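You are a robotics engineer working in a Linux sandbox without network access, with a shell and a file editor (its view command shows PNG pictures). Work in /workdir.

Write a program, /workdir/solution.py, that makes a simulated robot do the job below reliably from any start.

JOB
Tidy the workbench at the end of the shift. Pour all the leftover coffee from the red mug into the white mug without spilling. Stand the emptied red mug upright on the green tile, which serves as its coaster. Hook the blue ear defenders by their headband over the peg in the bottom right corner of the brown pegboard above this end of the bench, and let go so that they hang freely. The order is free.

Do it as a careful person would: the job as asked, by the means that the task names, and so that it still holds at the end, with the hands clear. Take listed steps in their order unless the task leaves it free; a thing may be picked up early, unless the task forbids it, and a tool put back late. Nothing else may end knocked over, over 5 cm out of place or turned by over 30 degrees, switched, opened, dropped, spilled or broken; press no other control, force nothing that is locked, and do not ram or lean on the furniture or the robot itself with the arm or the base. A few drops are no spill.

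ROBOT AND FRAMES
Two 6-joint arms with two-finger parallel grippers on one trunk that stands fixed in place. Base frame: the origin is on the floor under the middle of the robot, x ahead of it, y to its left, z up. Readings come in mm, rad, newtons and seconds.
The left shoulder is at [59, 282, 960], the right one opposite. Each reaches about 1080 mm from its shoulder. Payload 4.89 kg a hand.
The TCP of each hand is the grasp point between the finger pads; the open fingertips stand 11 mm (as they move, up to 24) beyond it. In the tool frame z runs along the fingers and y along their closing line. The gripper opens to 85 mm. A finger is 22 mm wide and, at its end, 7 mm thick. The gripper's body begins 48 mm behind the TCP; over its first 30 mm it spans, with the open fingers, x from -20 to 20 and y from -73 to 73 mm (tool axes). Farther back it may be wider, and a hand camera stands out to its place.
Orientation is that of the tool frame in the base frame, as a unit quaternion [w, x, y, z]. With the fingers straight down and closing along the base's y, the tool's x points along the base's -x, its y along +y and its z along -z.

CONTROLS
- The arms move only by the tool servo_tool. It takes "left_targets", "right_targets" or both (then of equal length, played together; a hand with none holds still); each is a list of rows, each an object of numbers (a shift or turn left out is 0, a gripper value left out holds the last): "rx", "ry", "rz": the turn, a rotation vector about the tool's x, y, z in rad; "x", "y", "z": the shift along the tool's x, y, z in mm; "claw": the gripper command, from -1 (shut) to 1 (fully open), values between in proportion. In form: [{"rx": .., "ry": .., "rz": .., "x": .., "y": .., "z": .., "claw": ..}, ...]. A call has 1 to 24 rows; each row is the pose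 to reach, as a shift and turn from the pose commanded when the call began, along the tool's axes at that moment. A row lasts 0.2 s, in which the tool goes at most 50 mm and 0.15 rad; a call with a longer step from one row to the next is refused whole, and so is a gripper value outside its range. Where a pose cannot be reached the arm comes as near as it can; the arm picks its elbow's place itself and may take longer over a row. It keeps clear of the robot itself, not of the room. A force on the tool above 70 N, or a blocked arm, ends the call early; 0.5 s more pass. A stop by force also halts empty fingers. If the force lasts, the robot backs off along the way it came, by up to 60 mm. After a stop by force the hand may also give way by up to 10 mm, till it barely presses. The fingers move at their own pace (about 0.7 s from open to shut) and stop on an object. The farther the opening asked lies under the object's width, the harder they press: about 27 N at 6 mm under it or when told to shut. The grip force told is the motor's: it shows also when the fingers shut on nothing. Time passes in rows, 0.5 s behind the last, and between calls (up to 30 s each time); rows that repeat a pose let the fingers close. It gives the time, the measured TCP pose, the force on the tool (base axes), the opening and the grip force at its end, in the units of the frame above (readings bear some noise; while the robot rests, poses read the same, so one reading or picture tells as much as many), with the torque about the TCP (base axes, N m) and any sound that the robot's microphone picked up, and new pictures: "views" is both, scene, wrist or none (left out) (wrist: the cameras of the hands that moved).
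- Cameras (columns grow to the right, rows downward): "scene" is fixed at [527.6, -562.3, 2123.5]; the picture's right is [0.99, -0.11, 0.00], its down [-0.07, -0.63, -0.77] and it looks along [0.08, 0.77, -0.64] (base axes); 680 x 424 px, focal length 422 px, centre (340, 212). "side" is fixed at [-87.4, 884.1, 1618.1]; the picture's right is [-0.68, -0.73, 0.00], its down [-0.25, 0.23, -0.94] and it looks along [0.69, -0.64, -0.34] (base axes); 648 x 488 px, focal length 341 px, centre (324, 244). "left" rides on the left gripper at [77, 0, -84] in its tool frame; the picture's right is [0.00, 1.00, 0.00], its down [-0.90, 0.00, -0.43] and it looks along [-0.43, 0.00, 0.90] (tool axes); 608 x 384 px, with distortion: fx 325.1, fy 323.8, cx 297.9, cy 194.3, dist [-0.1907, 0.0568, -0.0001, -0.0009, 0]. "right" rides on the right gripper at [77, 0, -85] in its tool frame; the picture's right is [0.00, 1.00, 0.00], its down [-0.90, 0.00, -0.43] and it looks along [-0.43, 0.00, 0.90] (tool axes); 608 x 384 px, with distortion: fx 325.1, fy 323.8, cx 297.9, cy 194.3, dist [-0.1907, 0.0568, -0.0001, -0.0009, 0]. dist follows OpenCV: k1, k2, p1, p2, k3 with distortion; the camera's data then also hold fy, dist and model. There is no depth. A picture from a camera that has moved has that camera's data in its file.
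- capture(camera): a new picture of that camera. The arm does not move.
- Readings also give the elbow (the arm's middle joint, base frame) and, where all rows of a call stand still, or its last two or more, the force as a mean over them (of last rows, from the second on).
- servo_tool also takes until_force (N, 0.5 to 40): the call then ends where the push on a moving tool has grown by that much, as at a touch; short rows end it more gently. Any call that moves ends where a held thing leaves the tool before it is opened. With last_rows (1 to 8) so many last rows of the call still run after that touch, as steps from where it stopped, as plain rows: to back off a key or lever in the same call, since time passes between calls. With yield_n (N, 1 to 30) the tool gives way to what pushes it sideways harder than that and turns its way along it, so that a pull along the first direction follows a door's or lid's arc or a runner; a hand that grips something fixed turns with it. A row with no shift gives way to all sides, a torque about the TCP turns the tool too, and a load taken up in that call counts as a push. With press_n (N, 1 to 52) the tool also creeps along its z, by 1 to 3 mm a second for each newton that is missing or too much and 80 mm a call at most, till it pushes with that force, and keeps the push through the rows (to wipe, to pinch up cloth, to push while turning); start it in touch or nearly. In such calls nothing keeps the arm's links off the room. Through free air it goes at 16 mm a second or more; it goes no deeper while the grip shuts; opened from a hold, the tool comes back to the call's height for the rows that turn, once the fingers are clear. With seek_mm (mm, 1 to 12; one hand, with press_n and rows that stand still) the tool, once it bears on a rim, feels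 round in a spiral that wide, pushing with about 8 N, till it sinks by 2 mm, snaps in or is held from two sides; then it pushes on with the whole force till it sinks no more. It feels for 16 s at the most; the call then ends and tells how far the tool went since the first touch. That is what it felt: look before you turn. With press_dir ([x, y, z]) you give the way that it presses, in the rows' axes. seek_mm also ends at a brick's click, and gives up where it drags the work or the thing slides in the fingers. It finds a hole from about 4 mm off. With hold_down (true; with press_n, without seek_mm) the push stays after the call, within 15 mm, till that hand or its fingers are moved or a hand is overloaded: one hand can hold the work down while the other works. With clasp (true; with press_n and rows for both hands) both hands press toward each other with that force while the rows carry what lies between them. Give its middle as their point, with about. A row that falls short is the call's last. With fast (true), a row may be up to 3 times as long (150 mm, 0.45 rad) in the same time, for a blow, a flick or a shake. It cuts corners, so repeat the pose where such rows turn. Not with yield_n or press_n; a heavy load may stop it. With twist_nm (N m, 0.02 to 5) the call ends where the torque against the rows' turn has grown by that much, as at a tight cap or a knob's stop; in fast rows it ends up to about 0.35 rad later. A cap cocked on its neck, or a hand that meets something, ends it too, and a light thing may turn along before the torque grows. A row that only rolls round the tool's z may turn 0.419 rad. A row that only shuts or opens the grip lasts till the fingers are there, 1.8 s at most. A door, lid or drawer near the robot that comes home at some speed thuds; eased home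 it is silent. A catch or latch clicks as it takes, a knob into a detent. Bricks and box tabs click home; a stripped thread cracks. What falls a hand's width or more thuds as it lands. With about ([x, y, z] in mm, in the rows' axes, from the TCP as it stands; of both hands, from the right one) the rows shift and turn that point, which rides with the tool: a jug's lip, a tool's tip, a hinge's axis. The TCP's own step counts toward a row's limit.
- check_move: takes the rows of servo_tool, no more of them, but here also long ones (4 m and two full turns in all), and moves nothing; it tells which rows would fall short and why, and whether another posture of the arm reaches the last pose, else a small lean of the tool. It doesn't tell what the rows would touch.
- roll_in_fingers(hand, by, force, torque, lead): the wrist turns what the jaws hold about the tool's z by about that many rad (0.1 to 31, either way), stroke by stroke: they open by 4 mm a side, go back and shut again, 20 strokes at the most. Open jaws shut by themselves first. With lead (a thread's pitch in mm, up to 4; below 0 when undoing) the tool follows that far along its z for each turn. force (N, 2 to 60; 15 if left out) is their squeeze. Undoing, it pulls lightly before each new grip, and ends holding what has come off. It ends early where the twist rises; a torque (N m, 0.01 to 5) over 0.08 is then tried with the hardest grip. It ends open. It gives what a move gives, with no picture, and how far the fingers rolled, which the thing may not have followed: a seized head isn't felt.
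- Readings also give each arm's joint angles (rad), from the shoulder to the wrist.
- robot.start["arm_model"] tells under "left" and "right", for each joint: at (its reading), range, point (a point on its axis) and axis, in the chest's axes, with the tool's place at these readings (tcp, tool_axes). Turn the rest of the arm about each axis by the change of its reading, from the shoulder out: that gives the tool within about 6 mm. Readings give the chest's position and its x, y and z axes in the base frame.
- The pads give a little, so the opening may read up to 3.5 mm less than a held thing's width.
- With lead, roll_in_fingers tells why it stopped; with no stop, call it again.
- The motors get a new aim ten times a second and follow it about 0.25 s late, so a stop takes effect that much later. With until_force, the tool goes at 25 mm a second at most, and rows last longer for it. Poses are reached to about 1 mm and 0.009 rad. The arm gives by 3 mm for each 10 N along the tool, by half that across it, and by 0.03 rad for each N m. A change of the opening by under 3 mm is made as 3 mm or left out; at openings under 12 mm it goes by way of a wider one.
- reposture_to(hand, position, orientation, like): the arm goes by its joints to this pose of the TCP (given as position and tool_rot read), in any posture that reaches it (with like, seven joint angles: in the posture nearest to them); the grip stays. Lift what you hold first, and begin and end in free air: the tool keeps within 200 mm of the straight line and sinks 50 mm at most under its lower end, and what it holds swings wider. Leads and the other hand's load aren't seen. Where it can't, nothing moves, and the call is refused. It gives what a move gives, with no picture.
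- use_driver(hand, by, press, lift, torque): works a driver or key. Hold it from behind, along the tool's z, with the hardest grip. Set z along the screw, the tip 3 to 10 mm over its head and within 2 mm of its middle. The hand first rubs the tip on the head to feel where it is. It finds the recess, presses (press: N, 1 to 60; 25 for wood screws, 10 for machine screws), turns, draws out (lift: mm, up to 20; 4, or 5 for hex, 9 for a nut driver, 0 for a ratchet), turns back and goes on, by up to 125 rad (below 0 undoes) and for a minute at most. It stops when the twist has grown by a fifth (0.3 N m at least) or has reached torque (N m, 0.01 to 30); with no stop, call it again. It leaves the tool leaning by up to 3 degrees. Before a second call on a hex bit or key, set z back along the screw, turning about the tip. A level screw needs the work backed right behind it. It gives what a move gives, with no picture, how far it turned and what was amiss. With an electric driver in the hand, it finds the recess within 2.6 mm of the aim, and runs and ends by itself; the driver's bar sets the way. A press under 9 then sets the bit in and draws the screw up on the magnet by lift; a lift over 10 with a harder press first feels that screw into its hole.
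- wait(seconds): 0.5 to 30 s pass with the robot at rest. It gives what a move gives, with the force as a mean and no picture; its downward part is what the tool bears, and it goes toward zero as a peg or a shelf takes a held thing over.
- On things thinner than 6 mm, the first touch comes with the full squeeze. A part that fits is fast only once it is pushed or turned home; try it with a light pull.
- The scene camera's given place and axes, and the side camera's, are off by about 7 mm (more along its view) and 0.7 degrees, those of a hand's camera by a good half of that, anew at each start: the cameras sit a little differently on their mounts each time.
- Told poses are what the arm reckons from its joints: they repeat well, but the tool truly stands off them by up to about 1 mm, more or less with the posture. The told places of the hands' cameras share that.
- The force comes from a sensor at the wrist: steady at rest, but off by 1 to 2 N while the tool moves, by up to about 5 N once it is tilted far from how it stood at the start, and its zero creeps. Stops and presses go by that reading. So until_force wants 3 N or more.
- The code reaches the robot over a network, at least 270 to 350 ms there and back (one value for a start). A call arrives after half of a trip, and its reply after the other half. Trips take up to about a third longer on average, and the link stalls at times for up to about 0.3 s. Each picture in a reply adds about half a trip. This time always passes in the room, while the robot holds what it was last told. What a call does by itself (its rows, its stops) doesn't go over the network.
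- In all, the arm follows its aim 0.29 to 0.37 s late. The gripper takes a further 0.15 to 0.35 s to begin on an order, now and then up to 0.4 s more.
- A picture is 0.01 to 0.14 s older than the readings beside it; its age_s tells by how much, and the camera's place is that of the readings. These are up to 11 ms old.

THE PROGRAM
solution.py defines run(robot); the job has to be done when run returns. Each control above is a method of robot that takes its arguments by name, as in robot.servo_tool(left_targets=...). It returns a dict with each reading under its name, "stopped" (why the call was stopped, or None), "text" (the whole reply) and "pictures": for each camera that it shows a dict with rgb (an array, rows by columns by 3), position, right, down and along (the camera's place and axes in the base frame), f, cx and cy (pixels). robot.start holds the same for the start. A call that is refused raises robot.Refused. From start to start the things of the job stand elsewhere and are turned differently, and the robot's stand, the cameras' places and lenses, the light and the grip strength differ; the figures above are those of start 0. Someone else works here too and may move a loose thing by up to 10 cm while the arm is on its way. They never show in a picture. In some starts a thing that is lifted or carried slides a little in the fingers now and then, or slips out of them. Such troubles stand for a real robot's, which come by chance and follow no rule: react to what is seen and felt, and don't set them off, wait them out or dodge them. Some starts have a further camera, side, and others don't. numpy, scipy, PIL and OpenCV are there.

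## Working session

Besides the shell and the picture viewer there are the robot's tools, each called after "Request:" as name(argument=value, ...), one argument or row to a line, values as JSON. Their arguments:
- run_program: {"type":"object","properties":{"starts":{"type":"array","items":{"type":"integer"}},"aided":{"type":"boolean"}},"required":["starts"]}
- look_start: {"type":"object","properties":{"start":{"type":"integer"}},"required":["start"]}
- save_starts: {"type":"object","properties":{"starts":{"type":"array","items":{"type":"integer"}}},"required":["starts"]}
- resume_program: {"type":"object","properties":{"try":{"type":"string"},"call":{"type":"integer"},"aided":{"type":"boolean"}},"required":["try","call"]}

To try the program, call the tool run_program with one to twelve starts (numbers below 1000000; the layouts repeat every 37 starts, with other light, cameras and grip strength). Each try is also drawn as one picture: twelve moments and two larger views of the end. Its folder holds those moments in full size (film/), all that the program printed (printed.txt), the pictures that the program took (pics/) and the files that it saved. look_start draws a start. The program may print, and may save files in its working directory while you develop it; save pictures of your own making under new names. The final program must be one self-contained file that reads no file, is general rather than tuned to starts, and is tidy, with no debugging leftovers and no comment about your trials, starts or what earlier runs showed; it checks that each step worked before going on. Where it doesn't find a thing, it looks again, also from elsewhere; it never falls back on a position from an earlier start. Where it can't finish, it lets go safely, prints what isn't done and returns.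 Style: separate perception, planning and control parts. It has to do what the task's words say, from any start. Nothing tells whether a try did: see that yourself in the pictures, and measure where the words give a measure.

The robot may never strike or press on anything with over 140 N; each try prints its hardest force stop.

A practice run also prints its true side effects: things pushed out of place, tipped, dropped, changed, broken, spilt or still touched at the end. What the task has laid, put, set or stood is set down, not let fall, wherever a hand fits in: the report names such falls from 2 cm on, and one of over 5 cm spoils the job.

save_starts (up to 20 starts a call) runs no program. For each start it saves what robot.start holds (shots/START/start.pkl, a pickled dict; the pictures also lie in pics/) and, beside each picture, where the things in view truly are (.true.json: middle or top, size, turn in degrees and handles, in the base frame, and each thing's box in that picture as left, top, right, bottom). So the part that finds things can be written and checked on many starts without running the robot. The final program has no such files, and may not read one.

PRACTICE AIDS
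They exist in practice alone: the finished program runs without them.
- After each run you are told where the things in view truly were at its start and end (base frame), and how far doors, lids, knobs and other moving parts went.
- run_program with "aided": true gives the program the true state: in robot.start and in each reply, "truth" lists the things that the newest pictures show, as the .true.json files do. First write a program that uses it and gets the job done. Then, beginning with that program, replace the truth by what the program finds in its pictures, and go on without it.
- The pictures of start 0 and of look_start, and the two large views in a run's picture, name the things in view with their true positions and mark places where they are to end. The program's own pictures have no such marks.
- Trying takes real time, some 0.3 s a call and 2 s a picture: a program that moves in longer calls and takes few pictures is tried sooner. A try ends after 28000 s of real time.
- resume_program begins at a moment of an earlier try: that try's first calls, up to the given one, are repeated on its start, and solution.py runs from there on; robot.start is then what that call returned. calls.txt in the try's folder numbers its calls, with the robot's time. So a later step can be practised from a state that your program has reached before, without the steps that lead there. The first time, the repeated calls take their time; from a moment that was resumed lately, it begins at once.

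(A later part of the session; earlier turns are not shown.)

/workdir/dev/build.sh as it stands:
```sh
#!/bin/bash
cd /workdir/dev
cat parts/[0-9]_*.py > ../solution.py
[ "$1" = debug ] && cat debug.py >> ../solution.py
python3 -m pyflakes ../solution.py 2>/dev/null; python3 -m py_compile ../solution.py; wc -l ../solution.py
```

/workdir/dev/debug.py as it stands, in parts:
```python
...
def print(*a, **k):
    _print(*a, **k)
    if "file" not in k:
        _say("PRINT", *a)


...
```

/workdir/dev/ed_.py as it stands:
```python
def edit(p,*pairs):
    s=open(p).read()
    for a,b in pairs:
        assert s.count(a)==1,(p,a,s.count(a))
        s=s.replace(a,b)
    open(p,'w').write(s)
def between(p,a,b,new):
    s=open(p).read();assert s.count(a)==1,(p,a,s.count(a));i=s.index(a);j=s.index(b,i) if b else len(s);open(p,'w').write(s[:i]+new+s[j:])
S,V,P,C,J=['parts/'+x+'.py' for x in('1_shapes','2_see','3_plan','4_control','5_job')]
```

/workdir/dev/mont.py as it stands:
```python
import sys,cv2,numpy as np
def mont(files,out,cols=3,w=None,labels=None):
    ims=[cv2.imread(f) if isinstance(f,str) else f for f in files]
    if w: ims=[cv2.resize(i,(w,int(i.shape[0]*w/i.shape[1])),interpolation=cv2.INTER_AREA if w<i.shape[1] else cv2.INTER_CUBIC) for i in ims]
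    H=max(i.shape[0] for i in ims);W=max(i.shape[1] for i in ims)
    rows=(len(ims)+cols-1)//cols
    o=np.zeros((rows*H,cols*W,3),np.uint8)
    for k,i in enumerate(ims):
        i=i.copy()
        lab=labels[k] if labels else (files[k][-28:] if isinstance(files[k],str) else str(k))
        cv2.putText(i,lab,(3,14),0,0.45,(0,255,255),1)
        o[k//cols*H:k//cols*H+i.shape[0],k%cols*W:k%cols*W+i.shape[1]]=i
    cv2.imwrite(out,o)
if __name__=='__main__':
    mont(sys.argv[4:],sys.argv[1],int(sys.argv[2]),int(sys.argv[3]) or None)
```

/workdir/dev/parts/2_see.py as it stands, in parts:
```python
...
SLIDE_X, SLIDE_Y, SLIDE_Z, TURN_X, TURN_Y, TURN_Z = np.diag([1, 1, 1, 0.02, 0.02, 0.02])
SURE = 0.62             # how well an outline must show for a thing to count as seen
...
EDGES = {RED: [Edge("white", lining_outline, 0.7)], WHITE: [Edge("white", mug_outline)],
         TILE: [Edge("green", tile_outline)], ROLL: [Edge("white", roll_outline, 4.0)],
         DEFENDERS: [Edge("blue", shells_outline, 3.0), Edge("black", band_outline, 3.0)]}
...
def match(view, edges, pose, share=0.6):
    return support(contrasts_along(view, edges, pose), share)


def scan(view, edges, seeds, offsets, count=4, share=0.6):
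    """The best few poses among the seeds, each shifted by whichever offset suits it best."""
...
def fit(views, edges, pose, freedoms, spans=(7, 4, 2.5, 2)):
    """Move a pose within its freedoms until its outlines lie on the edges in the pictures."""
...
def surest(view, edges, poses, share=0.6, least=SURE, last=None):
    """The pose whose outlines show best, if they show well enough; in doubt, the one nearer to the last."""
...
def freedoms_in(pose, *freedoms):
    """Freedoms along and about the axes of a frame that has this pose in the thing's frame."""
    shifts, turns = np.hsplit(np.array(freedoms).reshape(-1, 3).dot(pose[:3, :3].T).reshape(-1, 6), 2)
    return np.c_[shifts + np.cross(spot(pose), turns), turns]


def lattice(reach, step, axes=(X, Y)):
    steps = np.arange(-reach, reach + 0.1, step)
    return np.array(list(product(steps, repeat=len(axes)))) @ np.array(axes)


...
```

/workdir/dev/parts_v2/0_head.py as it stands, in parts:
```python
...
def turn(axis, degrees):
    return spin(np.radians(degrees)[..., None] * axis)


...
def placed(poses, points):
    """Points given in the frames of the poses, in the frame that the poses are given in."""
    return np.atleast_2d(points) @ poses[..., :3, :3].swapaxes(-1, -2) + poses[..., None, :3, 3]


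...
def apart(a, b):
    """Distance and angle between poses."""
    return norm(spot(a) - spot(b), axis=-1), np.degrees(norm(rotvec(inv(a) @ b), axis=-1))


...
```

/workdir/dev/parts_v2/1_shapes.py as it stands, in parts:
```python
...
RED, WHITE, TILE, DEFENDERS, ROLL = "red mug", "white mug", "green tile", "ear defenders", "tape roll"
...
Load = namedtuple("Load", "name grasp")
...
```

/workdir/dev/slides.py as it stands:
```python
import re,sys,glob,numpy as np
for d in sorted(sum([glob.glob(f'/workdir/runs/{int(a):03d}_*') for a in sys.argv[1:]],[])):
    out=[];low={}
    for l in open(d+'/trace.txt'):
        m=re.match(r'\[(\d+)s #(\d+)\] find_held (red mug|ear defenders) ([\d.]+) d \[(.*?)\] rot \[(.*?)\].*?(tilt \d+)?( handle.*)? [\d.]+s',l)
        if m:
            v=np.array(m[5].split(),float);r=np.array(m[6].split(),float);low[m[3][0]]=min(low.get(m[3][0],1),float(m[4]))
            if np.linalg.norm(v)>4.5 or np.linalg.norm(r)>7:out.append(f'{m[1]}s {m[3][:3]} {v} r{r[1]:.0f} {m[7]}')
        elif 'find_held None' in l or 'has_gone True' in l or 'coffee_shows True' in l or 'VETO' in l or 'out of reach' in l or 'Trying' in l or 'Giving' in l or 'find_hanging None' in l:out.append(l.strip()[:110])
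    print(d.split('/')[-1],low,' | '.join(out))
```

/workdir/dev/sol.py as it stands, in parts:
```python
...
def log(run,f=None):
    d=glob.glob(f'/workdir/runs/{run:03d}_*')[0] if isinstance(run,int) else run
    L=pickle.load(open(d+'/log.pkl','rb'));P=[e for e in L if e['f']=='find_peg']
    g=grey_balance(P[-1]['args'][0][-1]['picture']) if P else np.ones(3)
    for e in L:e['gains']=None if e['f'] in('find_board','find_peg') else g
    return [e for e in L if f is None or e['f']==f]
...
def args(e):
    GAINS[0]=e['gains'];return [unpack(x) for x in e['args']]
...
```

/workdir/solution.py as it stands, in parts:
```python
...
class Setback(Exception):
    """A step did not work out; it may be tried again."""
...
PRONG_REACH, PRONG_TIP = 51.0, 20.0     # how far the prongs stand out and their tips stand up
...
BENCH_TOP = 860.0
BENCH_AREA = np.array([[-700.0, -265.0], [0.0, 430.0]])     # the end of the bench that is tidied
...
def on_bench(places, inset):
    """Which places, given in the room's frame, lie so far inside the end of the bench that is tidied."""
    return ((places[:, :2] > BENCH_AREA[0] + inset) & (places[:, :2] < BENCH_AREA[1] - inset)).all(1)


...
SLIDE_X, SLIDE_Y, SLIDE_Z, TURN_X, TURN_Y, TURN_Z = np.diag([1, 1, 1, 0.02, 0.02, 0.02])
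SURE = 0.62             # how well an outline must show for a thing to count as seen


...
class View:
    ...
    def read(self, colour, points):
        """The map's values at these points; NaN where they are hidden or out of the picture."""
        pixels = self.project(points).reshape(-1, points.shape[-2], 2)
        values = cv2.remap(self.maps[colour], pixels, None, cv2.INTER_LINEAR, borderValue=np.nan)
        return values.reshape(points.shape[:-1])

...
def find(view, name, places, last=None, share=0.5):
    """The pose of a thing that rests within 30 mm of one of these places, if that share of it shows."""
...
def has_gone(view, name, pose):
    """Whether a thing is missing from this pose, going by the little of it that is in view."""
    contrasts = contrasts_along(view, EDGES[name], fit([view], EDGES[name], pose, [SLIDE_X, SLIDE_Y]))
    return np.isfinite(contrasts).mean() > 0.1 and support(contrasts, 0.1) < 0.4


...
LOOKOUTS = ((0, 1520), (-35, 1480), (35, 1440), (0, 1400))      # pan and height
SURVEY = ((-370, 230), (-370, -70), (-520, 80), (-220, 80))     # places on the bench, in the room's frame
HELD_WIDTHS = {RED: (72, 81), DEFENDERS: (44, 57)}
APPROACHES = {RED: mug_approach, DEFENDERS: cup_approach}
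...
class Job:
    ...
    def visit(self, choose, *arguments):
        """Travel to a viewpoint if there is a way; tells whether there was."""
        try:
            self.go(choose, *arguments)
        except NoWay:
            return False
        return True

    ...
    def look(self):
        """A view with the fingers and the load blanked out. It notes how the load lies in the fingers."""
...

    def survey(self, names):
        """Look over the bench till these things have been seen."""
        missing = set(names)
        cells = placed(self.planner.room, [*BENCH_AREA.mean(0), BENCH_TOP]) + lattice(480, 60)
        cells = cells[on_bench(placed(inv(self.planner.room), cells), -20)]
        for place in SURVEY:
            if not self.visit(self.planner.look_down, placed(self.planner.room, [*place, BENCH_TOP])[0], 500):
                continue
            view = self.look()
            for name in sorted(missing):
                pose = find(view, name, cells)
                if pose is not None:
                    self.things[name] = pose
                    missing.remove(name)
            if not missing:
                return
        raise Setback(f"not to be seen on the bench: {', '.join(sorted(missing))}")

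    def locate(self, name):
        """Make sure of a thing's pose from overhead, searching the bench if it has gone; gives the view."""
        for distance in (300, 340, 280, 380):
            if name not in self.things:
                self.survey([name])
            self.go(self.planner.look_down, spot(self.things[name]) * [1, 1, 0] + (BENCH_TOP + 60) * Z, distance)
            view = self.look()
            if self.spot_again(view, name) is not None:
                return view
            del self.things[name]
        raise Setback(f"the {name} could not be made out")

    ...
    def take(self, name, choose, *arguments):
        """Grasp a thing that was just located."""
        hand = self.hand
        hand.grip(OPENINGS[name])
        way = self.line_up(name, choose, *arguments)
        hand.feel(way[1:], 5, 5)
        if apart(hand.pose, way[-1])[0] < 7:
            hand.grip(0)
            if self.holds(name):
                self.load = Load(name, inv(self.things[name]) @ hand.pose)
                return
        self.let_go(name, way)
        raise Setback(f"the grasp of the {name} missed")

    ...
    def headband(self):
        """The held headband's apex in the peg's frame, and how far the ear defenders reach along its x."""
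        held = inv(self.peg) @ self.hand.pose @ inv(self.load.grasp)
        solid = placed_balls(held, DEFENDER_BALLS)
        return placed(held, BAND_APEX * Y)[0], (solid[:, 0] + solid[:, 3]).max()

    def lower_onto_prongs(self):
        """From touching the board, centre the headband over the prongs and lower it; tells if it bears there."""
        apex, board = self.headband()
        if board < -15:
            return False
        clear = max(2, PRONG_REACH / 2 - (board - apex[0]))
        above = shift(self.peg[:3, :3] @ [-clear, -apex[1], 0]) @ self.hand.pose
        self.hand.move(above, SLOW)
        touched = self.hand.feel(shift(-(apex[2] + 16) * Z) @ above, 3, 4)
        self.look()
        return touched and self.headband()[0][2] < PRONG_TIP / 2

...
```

```bash
cd /workdir/runs; for s in 15 25 26 17; do echo == $s; sed -n '/pick_defenders/,/find_hanging/p' 034_start$s/trace.txt | grep -v "find ear\|{}" | cut -c1-190; done
```

```text
== 15
[47s #27] go left pick_defenders [ 466.   324.2 1012.1] at [35.5  0.  18. ] z [0.02, 0.34, -0.94] plan 0.6s
[64s #33]    {'until_force': 5} [448.9, 325.1, 919.5] F [0.7, 0.3, 1.5] w 61.2 None []
[69s #36] find_held ear defenders 0.84 d [-0.6  2.6 -1.6] rot [-0.2  1.8 -0. ] ERR [-2.6 -2.3  1.3] yaw 1 tilt 1 handle@[  3.2 137.5  -1. ] 0.4s
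[74s #38] find_held ear defenders 0.79 d [ 0.  -0.  -0.3] rot [-0.1  0.1  0.2] ERR [-2.3 -2.5  1.6] yaw 1 tilt 1 handle@[  3.3 136.9  -1.3] 0.3s
[74s #39] go left hang [ 868.7  295.3 1515.2] (17, 0) plan 0.3s
[96s #44] find_held ear defenders 0.85 d [ 0.9 -0.7 -0.4] rot [ 0.6 -0.4  0.8] ERR [-0.4 -0.3  0.4] yaw 0 tilt 84 handle@[ -0.2 139.5  -0.4] 0.3s
[100s #46] find_held ear defenders 0.84 d [ 0.4  0.1 -0.1] rot [-0.2 -0.1  0.1] ERR [-0.5  0.2 -0.4] yaw 1 tilt 83 handle@[  0.1 139.5  -1.1] 0.4s
[107s #48]    {'until_force': 6} [967.9, 295.5, 1518.1] F [-4.7, 0.5, -2.4] w 51.2 stopped in row 13 (left hand): the force on the tool changed by as much as was asked; the commanded pose no
[107s #49] find_held ear defenders 0.83 d [-4.  -0.1  1.8] rot [0.7 9.6 0.1] ERR [12.1  0.7 -0.9] yaw 1 tilt 90 handle@[  5.7 133.4  37.3] 0.4s
[114s #51]    {'until_force': 4} [960.9, 296.0, 1476.4] F [-3.2, 1.9, -0.6] w 50.8 stopped in row 17 (left hand): the force on the tool changed by as much as was asked; the commanded pose no
[114s #52] find_held ear defenders 0.75 d [ 0.4 -0.5 -0.3] rot [ 0.6  3.9 -0. ] ERR [15.7  0.5 -3.1] yaw 0 tilt 90 handle@[  6.3 130.3  47. ] 0.4s
[120s #55] find_hanging 0.90 apex [-28.1  -5.    5.2] cups [ -44.3    6.5 -130.4] ERR [-0.8 -0.2  0.5] yaw -1 tilt 95 handle@[  1.3 138.8   1.7] 0.0s
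== 25
[43s #27] go left pick_defenders [ 524.2  292.9 1012.1] at [35.5  0.  18. ] z [-0.02, 0.34, -0.94] plan 1.0s
[61s #33]    {'until_force': 5} [508.4, 291.4, 919.1] F [0.0, 0.3, 0.7] w 61.2 None []
[65s #36] find_held ear defenders 0.81 d [ 1.2  0.3 -1.7] rot [-0.2 -0.4 -0.7] ERR [-1.6  3.2  2.8] yaw -3 tilt 1 handle@[ -7.5 137.9  -5.8] 0.3s
[70s #38] find_held ear defenders 0.79 d [0.7 0.1 0.2] rot [ 0.2 -3.7 -0.5] ERR [-0.9  3.1  5. ] yaw -2 tilt 1 handle@[ -5.5 137.8 -14.5] 0.4s
[70s #39] go left hang [ 862.3  297.8 1519.2] (17, -6) plan 0.4s
[91s #44] find_held ear defenders 0.88 d [-1.3  1.4  1.2] rot [-0.2  5.6 -1. ] ERR [ 1.  -0.7  2.8] yaw -0 tilt 78 handle@[ -2.3 136.7  -0.5] 0.3s
[94s #46] find_held ear defenders 0.85 d [ 0.5 -0.1 -0.2] rot [ 0.3 -0.  -0.3] ERR [-0.3 -0.   1.7] yaw -0 tilt 83 handle@[ -1.7 137.6  -1.2] 0.4s
[102s #48]    {'until_force': 6} [963.9, 296.2, 1516.7] F [1.6, 1.9, -4.7] w 51.2 stopped in row 14 (left hand): the force on the tool changed by as much as was asked; the commanded pose now
[102s #49] find_held ear defenders 0.76 d [ 0.7 -1.7 -1.2] rot [-0.2 10.  -0. ] ERR [12.9 -4.1 -0.4] yaw -2 tilt 89 handle@[ -5.4 131.5  37.9] 0.4s
[108s #51]    {'until_force': 4} [957.8, 303.9, 1482.6] F [1.8, 1.3, -3.2] w 50.8 stopped in row 14 (left hand): the force on the tool changed by as much as was asked; the commanded pose now
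[108s #52] find_held ear defenders 0.72 d [ 1.1  0.1 -1.5] rot [-0.4 -0.8 -0. ] ERR [11.  -3.3 -1.6] yaw -1 tilt 90 handle@[ -5.3 133.9  35.2] 0.3s
[114s #55] find_hanging 0.93 apex [-27.5  -2.6   6. ] cups [ -42.7    5.5 -130. ] ERR [-1.8  0.9  1.7] yaw -1 tilt 95 handle@[  0.1 138.4   1. ] 0.0s
== 26
[44s #27] go left pick_defenders [ 494.4  269.4 1012.2] at [35.5  0.  18. ] z [0.0, 0.34, -0.94] plan 1.4s
[57s #32]    {'until_force': 5} [510.6, 265.5, 918.8] F [0.1, -1.0, 0.5] w 61.2 None []
[62s #35] find_held ear defenders 0.89 d [ 0.6  2.2 -2.3] rot [ 0.3 -0.   0.5] ERR [ 0.2 -0.5  1.8] yaw -1 tilt 0 handle@[ -1.1 139.   -3. ] 0.3s
[66s #37] find_held ear defenders 0.86 d [ 0.3 -0.4 -0.3] rot [0.4 1.3 0.2] ERR [-1.3 -1.2  0.8] yaw -1 tilt 0 handle@[ -2.7 140.3   0.3] 0.4s
[66s #38] go left hang [ 868.9  293.  1517.4] (17, 0) plan 0.5s
[78s #41] find_held ear defenders 0.80 d [-2.1  0.2  3.3] rot [ 0.2 -1.   0.1] ERR [ 1.7 -0.9  1.7] yaw -1 tilt 84 handle@[ -2.8 137.4   0. ] 0.3s
[82s #43] find_held ear defenders 0.84 d [ 0.3  0.  -0.8] rot [-0.1  0.2 -0. ] ERR [ 0.4 -1.   1.4] yaw -1 tilt 83 handle@[ -2.8 137.7  -0.5] 0.4s
[89s #45]    {'until_force': 6} [969.3, 291.8, 1515.6] F [3.3, -0.1, -2.8] w 51.2 stopped in row 14 (left hand): the force on the tool changed by as much as was asked; the commanded pose now
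[89s #46] find_held ear defenders 0.79 d [ 1.2 -0.3 -0.8] rot [-0.1  6.1 -0.1] ERR [10.  -1.4 -0.8] yaw -1 tilt 90 handle@[ -3.1 134.8  29.7] 0.4s
[95s #48]    {'until_force': 4} [962.5, 292.3, 1479.9] F [2.9, 1.1, -2.5] w 50.8 stopped in row 15 (left hand): the force on the tool changed by as much as was asked; the commanded pose now 
[95s #49] find_held ear defenders 0.79 d [-0.  -0.1  0.1] rot [0.2 2.  0.1] ERR [11.6 -1.6 -1.1] yaw -1 tilt 90 handle@[ -2.8 134.5  34.9] 0.3s
[101s #52] find_hanging 0.92 apex [-24.   -1.9   6.1] cups [ -39.5    7.3 -129.7] ERR [-0.3 -0.4  1.7] yaw -1 tilt 95 handle@[ -0.6 137.5   0.5] 0.0s
== 17
[44s #27] go left pick_defenders [ 629.6  374.8 1012.2] at [35.5  0.  18. ] z [0.0, 0.34, -0.94] plan 0.6s
[61s #33]    {'until_force': 5} [612.6, 375.2, 919.8] F [0.6, 0.3, 1.0] w 61.2 None []
[66s #36] find_held ear defenders 0.79 d [-0.1  1.5 -2.3] rot [ 0.4 -5.  -0.1] ERR [-0.4  0.3  5.4] yaw -0 tilt 0 handle@[ -1.2 137.2 -14.5] 0.3s
[71s #38] find_held ear defenders 0.75 d [ 0.2 -0.2  0.2] rot [ 0.3 -0.   0.2] ERR [-0.4  0.3  5.2] yaw -1 tilt 0 handle@[ -1.6 138.2 -14.3] 0.3s
[71s #39] go left hang [ 868.9  342.  1520.3] (17, 0) plan 0.4s
[92s #44] find_held ear defenders 0.69 d [-0.7 -0.   0.4] rot [0.2 4.3 0.3] ERR [-1.1 -1.6  4.1] yaw -1 tilt 78 handle@[ -3.6 135.6  -4.4] 0.4s
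[96s #46] find_held ear defenders 0.67 d [ 0.3 -0.2 -0. ] rot [ 0.  -0.6  0.2] ERR [-1.8 -2.1  4.2] yaw -1 tilt 82 handle@[ -4.4 135.7  -5.7] 0.3s
[103s #48]    {'until_force': 6} [969.2, 342.2, 1519.2] F [-2.4, -2.2, -3.1] w 51.3 stopped in row 13 (left hand): the force on the tool changed by as much as was asked; the commanded pose n
[103s #49] find_held ear defenders 0.76 d [ 0.9 -0.3 -0.1] rot [ 0.2 -0.6 -0.2] ERR [ 4.4 -2.6  2.8] yaw -1 tilt 90 handle@[ -4.1 135.2  11.9] 0.4s
[109s #51]    {'until_force': 4} [961.8, 341.3, 1483.2] F [-0.6, -2.7, -0.8] w 51.3 stopped in row 15 (left hand): the force on the tool changed by as much as was asked; the commanded pose n
[109s #52] find_held ear defenders 0.74 d [ 0.2  0.1 -0.2] rot [-0.  -1.5 -0.1] ERR [ 2.9 -1.5  2.6] yaw -1 tilt 90 handle@[ -3.5 136.5   9.3] 0.3s
[115s #55] find_hanging 0.92 apex [-25.1  -2.7   6. ] cups [ -40.1    8.1 -129.7] ERR [-0.9 -1.2  3.5] yaw -1 tilt 95 handle@[ -1.3 135.6   0.5] 0.1s
```

```bash
cd /workdir/runs; for d in 033* 034*; do echo -n "$d: "; grep "find_held ear" $d/trace.txt | sed 's/.*handle@\[\(.*\)\].*/\1/' | awk '{printf "%5.0f ", $3}'; echo; done
```

```text
033_start1:    -1    -0    -0    -0    -1    -1 
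033_start10:   -18   -13    -1     0     4     4 
033_start11:    -0     0     0     0    -0    -0 
033_start12:    -1     1    -1    -1     4    -1 
033_start13:    -1    -1    -0    -1    -5    -2 
033_start14:    -1     0    -1    -1    -0    -1 
033_start19:    -4    -2    -2    -2    -2    -3 
033_start4:   -38   -35   -38    -0    -1    -1 
033_start6:     0     0     0     0     0    -0 
033_start7:    -2    -1    -2    -1     2     2 
033_start8:    -2    -2    -4    -4    -5    -5 
033_start9:     2    -1    -0     0     2     1 
034_start15:    -1    -1    -0    -1    37    47 
034_start16:    -1    -1    -0    -1    -2    -2 
034_start17:   -14   -14    -4    -6    12     9 
034_start18:    -1    -1    -1    -1    -1    -2 
034_start20:    -1    -0    -1    -1    -0    -0 
034_start21:    -2    -1    -2    -1    -1    -2 
034_start22:     4    -2    -1    -2    -1    -1 
034_start23:   -12   -18   -15   -18     2     4 
034_start24:    -1    -1    -2    -3    -2    -2 
034_start25:    -6   -14    -0    -1    38    35 
034_start26:    -3     0     0    -0    30    35 
034_start27:     0     1    -1    -2    -1    -2 
```

```bash
cd /workdir/dev; export OMP_NUM_THREADS=1; cat > fh2.py <<'E'
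from sol import *
def variant(view, tool, load, pen, fixed, least_=SURE, share=0.5):
    edges, expected = EDGES[load.name], tool @ inv(load.grasp)
    swung = tool @ turn(Y, np.arange(-20, 21, 5)) @ inv(load.grasp)
    seeds = [expected] + [seed for reach in (21, 54)
                          for seed in scan(view, edges, swung, lattice(reach, 3, tool[:3, [0, 2]].T), 6, 0.5)]
    rocking=[TURN_X / 8, TURN_Z / 8]
    fr = freedoms_in(load.grasp, SLIDE_X, SLIDE_Y, SLIDE_Z, TURN_Y, *rocking)
    sp=(5, 3, 2, 1.5, 1.2, 1.2)
    fits = [fit([view], edges, seed, fr, sp) for seed in seeds]
    if fixed: fits+=[fit([view], edges, seed, np.delete(fr,3,0), sp) for seed in seeds[:1]+(seeds[1:] if fixed>1 else [])]
    scores = [match(view, edges, pose, share) - pen * apart(pose, expected)[1] for pose in fits]
    return surest(view, edges, [fits[np.argmax(scores)]], share, least_)
V={'A':(0.005,0),'B':(0.005,1),'C':(0.012,1),'D':(0.012,2)}
for d in sorted(sum([glob.glob(f'/workdir/runs/{p}*') for p in sys.argv[1:]],[])):
    E=[e for e in log(d,'find_held') if e['args'][2][1]==DEFENDERS];A=[args(e) for e in E];line=os.path.basename(d).ljust(12)
    for k,v in V.items():
        load=A[0][2];o=[]
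        for e,(view,tool,_) in zip(E,A):
            r=variant(view,tool,load,*v)
            if r is not None: load=Load(DEFENDERS,inv(r)@tool)
            T=tool@inv(load.grasp);t=[t for t in e['truth'] if t['name']=='ear defenders'][0]
            o.append(f"{placed(inv(T),t['handles'][0])[0][2]:3.0f}"+('!' if r is None else ''))
        line+=f' |{k} '+' '.join(o)
    print(line,flush=True)
E
(python fh2.py 033 > /tmp/r1.txt & python fh2.py 034 > /tmp/r2.txt; wait); cat /tmp/r1.txt /tmp/r2.txt
```

```text
033_start1   |A  -1  -0  -0  -0  -1  -1 |B  -1  -0  -0  -0  -1   0 |C  -1  -0  -0  -0  -1   0 |D  -1  -0  -0  -0  -0   1
033_start10  |A -18 -13  -1   0   4   4 |B -18 -18  -1   0   4   7 |C  -0  -0  -1   0   4   6 |D  -0  -0  -1   0   3   6
033_start11  |A  -0   0   0   0  -0  -0 |B  -0   0   0   0  -0   0 |C  -0   0   0   0  -0   0 |D  -0   0   0   0  -0   0
033_start12  |A  -1   1  -1  -1   4  -1 |B  -1   1  -1  -1   4  -1 |C  -1   1  -4  -1   4   4 |D  -1   1  -4  -1   4   4
033_start13  |A  -1  -1  -0  -1  -5  -2 |B  -3  -3  -0  -1  -5  -2 |C  -3  -3  -2  -1  -2  -0 |D  -3  -3  -0  -1  -5  -3
033_start14  |A  -1   0  -1  -1  -0  -1 |B  -1  -0  -1  -0  -0   0 |C  -1  -0  -1  -0  -0   0 |D  -1  -0  -1  -0   3   4
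033_start19  |A  -4  -2  -2  -2  -2  -3 |B  -3  -3  -2  -2  -2  -3 |C  -3  -3  -2  -2  -2  -3 |D  -3  -3  -2  -2  -2  -1
033_start4   |A -38 -35 -38  -0  -1  -1 |B -38 -37 -38  -0  -1  -1 |C -38 -37 -38 -42 -42! -43! |D -38 -37 -38 -42 -42! -43!
033_start6   |A   0   0   0   0   0  -0 |B   0   0   0   0   0   1 |C   0   0   0   0   0   1 |D   0   0   0   0   0   2
033_start7   |A  -2  -1  -1  -1   2   2 |B  -2  -1  -1  -1   1   2 |C  -2  -1  -1  -1  14  14 |D  -2  -1  -1  -1  14  14
033_start8   |A  -2  -2  -4  -4  -5  -5 |B  -3  -3  -5  -4  -6  -6 |C  -3  -3  -5  -4  10  12 |D  -3  -3  -5  -4   3   5
033_start9   |A   2  -1  -0   0   2   1 |B  -1  -2  -1  -1   1   2 |C  -1  -2  -1  -1   1   2 |D  -1  -2  -1  -1   1   2
034_start15  |A  -1  -1  -0  -1  37  47 |B  -1  -1   0  -0  38  39 |C  -1  -1   0  -0  38  39 |D  -1  -1   0  -0  38  39
034_start16  |A  -1  -1  -0  -1  -2  -2 |B  -1  -1  -0  -1  -2  -2 |C  -1  -1  -0  -1  -2  -1 |D  -1  -1  -0  -1  -2  -1
034_start17  |A -15 -14  -4  -6  12   9 |B  -3 -13 -13 -13  13  14 |C  -3  -1  -3  -3  13  14 |D  -3  -1  -3  -3  13  14
034_start18  |A  -1  -1  -1  -1  -1  -3 |B  -1  -1  -1  -1  -1  -1 |C  -1  -1  -1  -1  -1  -1 |D  -1  -1  -1  -1   1   2
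034_start20  |A  -1  -0  -1  -1  -0  -0 |B  -1  -0  -1  -1  -0   0 |C  -1  -0  -1  -1  -0   0 |D  -1  -0  -1  -1  13  14
034_start21  |A  -2  -1  -2  -1  -1  -2 |B  -2  -1  -2  -1  -1  -1 |C  -2  -2  -1  -1  -1  -1 |D  -2  -2  -2  -1  -1  -1
034_start22  |A   4  -2  -1  -1  -1  -1 |B   4  -2  -1  -1   3   3 |C  -3  -4  -1  -1   1   1 |D  -3  -4  -1  -1   1   2
034_start23  |A -12 -17 -15 -18   2   4 |B -12 -12 -11 -11   2   3 |C  -1  -7  -6   0  22  23 |D  -1  -7  -6  -6  14  14
034_start24  |A  -1  -1  -3  -3  -2  -3 |B  -1  -1  -3  -3  -2  -3 |C  -1  -1  -3  -3  -2  -2 |D  -1  -1  -2  -3  -2  -2
034_start25  |A  -6 -14  -0  -1  38  35 |B  -6 -14  -0  -1  38  34 |C  -6  -6  -1  -1  32  31 |D  -6  -6  -1  -1  32  31
034_start26  |A  -3   0   0  -1  30  35 |B  -3  -2  -0  -1  27  28 |C  -3  -2  -0  -1  15  15 |D  -2  -2  -1  -1   1   2
034_start27  |A   0   1  -1  -2  -1  -2 |B   0   1  -1  -1  -1  -1 |C   0   1  -1  -1  -1  -1 |D   0   1  -1  -1  -1  -1
```

```bash
cd /workdir/dev; export OMP_NUM_THREADS=1; cat > moved.py <<'E'
import sys,glob,re,os
import numpy as np
for d in sorted(sum([glob.glob(f'/workdir/runs/{p}*') for p in sys.argv[1:]],[])):
    if not os.path.exists(d+'/trace.txt'): continue
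    last={};o=[]
    for l in open(d+'/trace.txt'):
        m=re.search(r'#(\d+)\] find ([a-z ]+?) \[(.*?)\]',l)
        if m:
            p=np.array(m[3].split(),float)
            if m[2] in last and np.linalg.norm(p[:2]-last[m[2]][:2])>18 and p[2]==last[m[2]][2]:o.append(f'#{m[1]} {m[2]} {(p-last[m[2]])[:2].round()}')
            last[m[2]]=p
    if o:print(os.path.basename(d),o)
E
python moved.py 02 03; python slides.py 36
```

```text
035_start37 ['#31 ear defenders [ 5. 54.]']
035_start67 ['#113 green tile [ 2. 25.]', '#125 green tile [ -3. -18.]', '#162 red mug [ -6. -23.]']
036_start42 ['#64 ear defenders [ 28. -33.]']
036_start77 ['#31 ear defenders [-55. -11.]']
036_start81 ['#60 white mug [-335. -114.]']
036_start2 {'e': 0.8, 'r': 0.8} 87s ear [4.5 0.4 3.8] r1 None | 103s ear [ 6.6 -0.  -0.2] r-0 None
036_start42 {'e': 0.71, 'r': 0.85} 78s ear [ 1.   2.  15.9] r-1 None | [87s #45] PRINT Trying again: the ear defenders slid in the fingers. | [119s #60] PRINT Trying again: the right arm was stopped in row 11 (right hand): the held thing left the tool; | 168s ear [5.7 0.3 3.5] r-4 None | 171s ear [ 1.2 -0.2 -1.2] r10 None | [284s #132]    VETO right hand would fall short: row 21, 22, 23 (row 21: the arm would meet the robot's body;  | 292s red [-6.1  0.   1.2] r1 None | [292s #137]    VETO right hand would fall short: row 20, 21, 22, 23 (row 20: the arm would meet the robot's bo
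036_start73 {'e': 0.57, 'r': 0.7} 66s ear [-1.5  2.9  0.2] r-7 None | [111s #52] PRINT Trying again: the headband did not come to bear on the peg.
036_start74 {'e': 0.86, 'r': 0.74} 72s ear [1.4 1.1 4.5] r2 None | 100s ear [ 8.2 -0.2 -0.8] r-6 None | 212s red [-6.7  0.  -0.5] r-1 None
036_start75 {'e': 0.85, 'r': 0.78} 
036_start76 {'e': 0.8, 'r': 0.86} 209s red [-11.4  -0.2   1.3] r-2 None
036_start77 {'e': 0.79, 'r': 0.71} 99s ear [0.9 0.3 5. ] r1 None | 223s red [-23.6   0.6   0.3] r-6 None | [223s #105] PRINT Trying again: the red mug has slid too far down in the fingers. | 299s red [-42.1   0.7  11.8] r-0 None | [310s #145] PRINT Trying again: the red mug slid in the fingers. | 344s red [-5.9  0.1  2.1] r0 None
036_start78 {'e': 0.75, 'r': 0.69} 70s ear [ 0.1  2.1 -2.1] r-11 None | 96s ear [ 0.6 -0.6 -0.1] r10 None
036_start79 {'e': 0.85, 'r': 0.58} [211s #100]    VETO right hand would fall short: row 21, 22, 23 (row 21: the arm would meet the robot's body;  | 234s red [ 4.3 -0.3 -1.4] r1 None | 257s red [-5.8  0.2  0.1] r-1 None
036_start80 {'e': 0.82, 'r': 0.65} 
036_start81 {'e': 0.8, 'r': 0.82} 90s ear [10.1 -0.5  1.2] r-6 None | 189s red [-11.5   0.    2.9] r0 None | 245s red [-5.3 -0.1  0.4] r-1 None
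036_start82 {'e': 0.71, 'r': 0.84} [29s #20]    VETO right hand would fall short: row 14, 15, 16 (row 14: the arm would meet the robot's body; sh | [29s #21]    VETO right hand would fall short: row 14, 15, 16 (row 14: the arm would meet the robot's body; sh | [34s #25]    VETO right hand would fall short: row 1, 2, 3, 4, 5, 6, 7, 8, 9, 10, 11, 12, 13, 14, 15, 16 (row 
```

```bash
cd /workdir/dev; export OMP_NUM_THREADS=1; grep -n "white mug" ../runs/036_start81/trace.txt | cut -c1-120; sed -n '/#58\]/,/#75\]/p' ../runs/036_start81/trace.txt | cut -c1-150; grep -n "VETO" ../runs/036_start82/trace.txt | cut -c1-330; sed -n '1,24p' ../runs/036_start82/trace.txt | cut -c1-140; grep "#2[0-9]\]\|#3[0-5]\]" ../runs/036_start77/trace.txt | cut -c1-140
```

```text
17:[30s #19] find white mug [832.2 288.2 860. ] yaw 0 0.68  0.4s
23:[42s #25] find white mug None  0.0s
43:[112s #57] find white mug None  0.2s
45:[117s #60] find white mug [497.2 174.3 860. ] yaw 87 0.92  0.4s
47:[122s #63] find white mug [498.9 175.3 860. ] yaw 84 0.96  0.2s
62:[171s #85] find white mug [498.6 174.8 860. ] yaw 84 0.92  0.2s
73:[199s #101] find white mug [500.2 174.4 860. ] yaw 84 0.93  0.2s
[112s #58] go left look_down [ 639.1  519.2 1254.6] at [ 639.1  519.2 1254.6] z [0.17, -0.29, -0.94] plan 0.2s
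[117s #60] find white mug [497.2 174.3 860. ] yaw 87 0.92  0.4s
[117s #61] go left look_down [ 504.9  217.7 1154.6] at [ 504.9  217.7 1154.6] z [-0.06, -0.33, -0.94] plan 0.3s
[122s #63] find white mug [498.9 175.3 860. ] yaw 84 0.96  0.2s
[122s #64] go left look_down [ 386.4  202.3 1114.6] at [ 386.4  202.3 1114.6] z [-0.17, -0.29, -0.94] plan 0.3s
[126s #66] find red mug [365.2 164.5 860. ] yaw 69 1.00  0.2s
[131s #67]    {} [386.5, 203.2, 1115.3] F [0.3, -0.3, 1.4] w 85.2 None []
[131s #68] go left pick_to_turn [ 365.2  164.5 1028. ] at [ 0.  0. 63.] z [0.0, 0.0, -1.0] plan 0.2s
[134s #70] find red mug [365.4 164.8 860. ] yaw 69 1.00  0.2s
[137s #72] find red mug [365.7 164.6 860. ] yaw 69 0.96  0.2s
[142s #73]    {'until_force': 5} [366.2, 164.0, 923.5] F [0.8, -0.4, 0.1] w 85.2 None []
[144s #74]    {} [366.2, 163.7, 924.1] F [1.0, 0.7, 3.1] w 77.2 None []
[154s #77]    {'until_force': 4} [364.8, 163.6, 927.0] F [1.1, 0.0, -0.4] w 76.8 stopped in row 4 (left hand): the force on the tool changed by as muc
[155s #78]    {} [364.8, 163.5, 927.0] F [0.6, -0.8, 0.3] w 85.2 None []
[159s #80] go left approach_flip [ 399.5   63.  1285.5] at [ 399.5   63.  1285.5] z [-0.36, -0.92, -0.14] plan 0.2s
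[166s #82]    reposture {'hand': 'left', 'position': [575.1884642259196, 63.003239451301795, 1353.7733934261967], 'orientation': [0.3119826354485403, 
[166s #83] go left look_down [ 287.2  193.1 1101.2] at [ 287.2  193.1 1101.2] z [0.49, -0.18, -0.85] plan 0.2s
[171s #85] find red mug [363.8 163.8 860. ] yaw -9 1.00  0.2s
[171s #85] find white mug [498.6 174.8 860. ] yaw 84 0.92  0.2s
[173s #86]    {} [285.7, 191.7, 1102.0] F [1.7, -0.5, -0.7] w 85.2 None []
[173s #87] go left pick_to_pour [303.7 173.3 997.5] at [-3.8  0.  49.4] z [0.94, 0.0, -0.34] plan 0.8s
[177s #89] find red mug [364.8 164.  860. ] yaw -9 0.93  0.2s
[180s #91] find red mug [364.8 164.1 860. ] yaw -9 0.88  0.2s
[184s #92]    {'until_force': 5} [360.9, 164.7, 909.1] F [2.4, -1.7, -1.8] w 85.2 None []
[186s #93]    {} [361.0, 164.6, 909.0] F [2.3, -1.4, -1.8] w 76.5 None []
[189s #95] find_held red mug 0.88 d [-11.5   0.    2.9] rot [-0.  0. -0.]  0.2s
[193s #97] find_held red mug 0.98 d [-0.3 -0.  -0.5] rot [-0.  -0.3  0. ]  0.1s
[193s #99] go left peek [ 344.7   86.1 1068.4] at [ 344.7   86.1 1068.4] z [0.84, -0.46, -0.31] plan 0.5s
[199s #101] find_held red mug 1.00 d [-0.  -0.  -0.2] rot [-0.  -0.1 -0. ]  0.1s
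[199s #101] find white mug [500.2 174.4 860. ] yaw 84 0.93  0.2s
[199s #102] go left pour [ 488.7  122.7 1049.9] (np.int64(80), np.float64(90.14265252583823)) plan 0.6s
[204s #104] find_held red mug 0.94 d [ 0.1 -0.   0.4] rot [0.  0.2 0. ]  0.1s
[204s #104] has_gone False 1.00 seen 0.20 0.0s
[208s #106] find_held red mug 0.96 d [ 0.  0. -0.] rot [0. 0. 0.]  0.1s
[208s #106] has_gone False 1.00 seen 0.25 0.0s
[215s #108] find_held red mug 0.89 d [ 2.8 -0.  -3. ] rot [-0.   0.1 -0. ]  0.2s
[218s #110] find_held red mug 0.89 d [-0.3  0.  -0.5] rot [ 0.  -0.3 -0. ]  0.1s
[222s #112] coffee_shows False 0.0s
[231s #116] go left peek [ 474.5  -34.8 1068.5] at [ 474.5  -34.8 1068.5] z [0.9, -0.3, -0.31] plan 0.5s
[236s #118] find_held red mug 0.99 d [0.4 0.1 0.3] rot [-0.   0.2 -0. ]  0.2s
[236s #118] find green tile [668.3  96.5 860. ] yaw 32 0.97  0.4s
[236s #119] go left stand [ 667.8   96.3 1043.1] 365.9387633789119 plan 0.5s
[245s #122] find_held red mug 0.82 d [-5.3 -0.1  0.4] rot [ 0. -1.  0.]  0.1s
[251s #124]    {'until_force': 4} [668.1, 96.8, 930.4] F [3.0, -1.7, -2.9] w 76.8 stopped in row 10 (left hand): the force on the tool changed by as m
[251s #125] find_held red mug 0.99 d [-0.   0.  -0.2] rot [-0.  -0.1 -0. ]  0.2s
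[253s #126]    {} [668.1, 96.7, 930.4] F [2.8, -2.3, -2.6] w 85.2 None []
[257s #128] go left look_down [ 589.8  125.  1101.2] at [ 589.8  125.  1101.2] z [0.49, -0.18, -0.85] plan 0.2s
[260s #130] find red mug [668.2  96.7 868. ] yaw 9 0.94  0.1s
[260s #130] find green tile [667.7  96.9 860. ] yaw 32 0.89  0.3s
[260s #130] PRINT All done.
[260s #130] end
14:[29s #20]    VETO right hand would fall short: row 14, 15, 16 (row 14: the arm would meet the robot's body; short by 3.0 mm and 0.017 rad; no clear posture reaches the last pose from here; it does with the tool turned 
15:[29s #21]    VETO right hand would fall short: row 14, 15, 16 (row 14: the arm would meet the robot's body; short by 3.0 mm and 0.017 rad; no clear posture reaches the last pose from here; it does with the tool turned 
19:[34s #25]    VETO right hand would fall short: row 1, 2, 3, 4, 5, 6, 7, 8, 9, 10, 11, 12, 13, 14, 15, 16 (row 1: the arm would meet the robot's body; short by 20.0 mm and 0.122 rad; another posture of the arm reaches t
[0s #3] go left look_ahead [ 469.5  320.  1552.8] at [ 469.5  320.  1552.8] z [0.9, 0.0, -0.43] plan 0.1s
[6s #5] camera_correction [-3.3 -1.5 -8.4] [ 0.  -0.   0.1] 0.1s
[6s #6] go right look_ahead [ 469.5 -320.  1552.8] at [ 469.5 -320.  1552.8] z [0.9, 0.0, -0.43] plan 0.0s
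[10s #8] camera_correction [ 4.3  4.9 -7.3] [-0.  -0.  -0.3] 0.1s
[10s #8] find_board None 0.1s
[10s #9] go left look_ahead [ 449.7  257.2 1512.8] at [ 449.7  257.2 1512.8] z [0.74, -0.52, -0.43] plan 0.0s
[15s #11] camera_correction [-3.2 -1.5 -8.4] [0.  0.  0.2] 0.1s
[15s #12] go right look_ahead [ 449.7 -382.8 1512.8] at [ 449.7 -382.8 1512.8] z [0.74, -0.52, -0.43] plan 0.0s
[19s #14] camera_correction [ 4.3  4.9 -7.2] [ 0.  -0.  -0.2] 0.1s
[19s #14] find_board [ 936.1 -517.6 1295.8] yaw -46 0.5s
[19s #15] go left park [ 330.  400. 1330.] at [ 330.  400. 1330.] z [0.0, 0.0, -1.0] plan 0.1s
[25s #17] go right look_at_board [ 756.2 -320.5 1548.6] at [ 756.2 -320.5 1548.6] z [0.81, -0.41, -0.43] plan 0.1s
[29s #19] camera_correction [ 4.3  4.9 -7.2] [ 0.  -0.  -0.2] 0.1s
[29s #20]    VETO right hand would fall short: row 14, 15, 16 (row 14: the arm would meet the robot's body; short by 3.0 mm and 0.017 rad; n
[29s #21]    VETO right hand would fall short: row 14, 15, 16 (row 14: the arm would meet the robot's body; short by 3.0 mm and 0.017 rad; n
[29s #22] go right look_at_board [ 822.7 -254.4 1498.4] at [ 822.7 -254.4 1498.4] z [0.67, -0.7, -0.25] plan 0.3s
[34s #24] camera_correction [ 4.3  4.9 -7.2] [ 0.  -0.  -0.2] 0.1s
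[34s #24] find_peg [1001.2 -459.9 1602.6] yaw -45 board [ 942.5 -518.6 1296.7] yaw -45 0.2s
[34s #25]    VETO right hand would fall short: row 1, 2, 3, 4, 5, 6, 7, 8, 9, 10, 11, 12, 13, 14, 15, 16 (row 1: the arm would meet the robo
[34s #26] go right look_down [ 798.2  -94.7 1254.6] at [ 798.2  -94.7 1254.6] z [0.33, -0.0, -0.94] plan 0.2s
[46s #29] find ear defenders [573.5  41.6 901. ] yaw -149 0.82  0.5s
[46s #29] find green tile None  0.6s
[46s #29] find red mug None  0.3s
[46s #29] find tape roll [ 757.8 -368.9  860. ] yaw 0 0.96  0.2s
[31s #20] go left look_down [ 669.9  222.  1254.6] at [ 669.9  222.  1254.6] z [-0.06, -0.33, -0.94] plan 0.2s
[37s #22] find green tile [874.6  97.8 860. ] yaw 158 0.96  0.7s
[37s #22] find red mug [623.7  85.4 860. ] yaw 117 0.96  0.3s
[37s #23] go left look_down [ 576.   281.7 1114.6] at [ 576.   281.7 1114.6] z [-0.31, -0.11, -0.94] plan 0.2s
[43s #25] find ear defenders [536.6 270.6 901. ] yaw -100 0.89  0.4s
[43s #25] find white mug [791.6 271.  860. ] yaw 33 0.77  0.1s
[45s #26]    {} [575.4, 281.5, 1114.2] F [-0.2, 0.4, 0.5] w 61.2 None []
[45s #27] go left pick_defenders [ 516.2  238.2 1012.2] at [35.5  0.  18. ] z [0.0, 0.34, -0.94] plan 1.4s
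[50s #29] find ear defenders [537.1 269.9 901. ] yaw -99 0.95  0.5s
[54s #31] find ear defenders [482.4 259.3 901. ] yaw -97 0.96  0.5s
[57s #33] go left look_down [ 504.4  297.4 1114.6] at [ 504.4  297.4 1114.6] z [-0.17, -0.29, -0.94] plan 0.2s
[62s #35] find ear defenders [480.9 260.7 901. ] yaw -97 0.97  0.5s
```

```bash
cd /workdir/dev; export OMP_NUM_THREADS=1; cat > /tmp/e.py <<'E'
from ed_ import *
s=open(J).read()
a=s.index("    def survey(");b=s.index("    def locate(")
s=s[:a]+'''    def survey(self, names):
        """Look over the bench till these things have been seen clearly, keeping the best sight of each."""
        scores = dict.fromkeys(names, 0.0)
        cells = placed(self.planner.room, [*BENCH_AREA.mean(0), BENCH_TOP]) + lattice(480, 60)
        cells = cells[on_bench(placed(inv(self.planner.room), cells), -20)]
        for place in placed(self.planner.room, SURVEY):
            unclear = [name for name in names if scores[name] < CLEAR]
            if not unclear or not self.visit(self.planner.look_down, place, 500):
                continue
            view = self.look()
            for name in unclear:
                pose = find(view, name, cells)
                score = 0.0 if pose is None else match(view, EDGES[name], pose)
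                if score > scores[name]:
                    self.things[name], scores[name] = pose, score
        missing = [name for name in names if not scores[name]]
        if missing:
            raise Setback(f"not to be seen on the bench: {', '.join(missing)}")

'''+s[b:]
open(J,'w').write(s)
edit(J,('''SURVEY = ((-370, 230), (-370, -70), (-520, 80), (-220, 80))     # places on the bench, in the room's frame
''','''SURVEY = np.array([(-370, 230, 0), (-370, -70, 0), (-520, 80, 0), (-220, 80, 0)]) + BENCH_TOP * Z   # room's frame
'''),
('''        if apart(hand.pose, way[-1])[0] < 7:
''','''        if apart(hand.pose, way[-1])[0] < 7 and not has_gone(self.look(), name, self.things[name]):
'''),
("(apex[2] + 16)","(apex[2] + 22)"),
("self.headband()[0][2] < PRONG_TIP / 2","self.headband()[0][2] < 0.75 * PRONG_TIP"))
edit(V,('''SURE = 0.62             # how well an outline must show for a thing to count as seen
''','''SURE, CLEAR = 0.62, 0.8     # how well an outline must show for a thing to count as seen, and as seen clearly
'''))
E
PYTHONPATH=. python /tmp/e.py; ./build.sh debug; python -c "import ast;ast.parse(open('/workdir/solution.py').read())"
```

```text
1866 ../solution.py
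```

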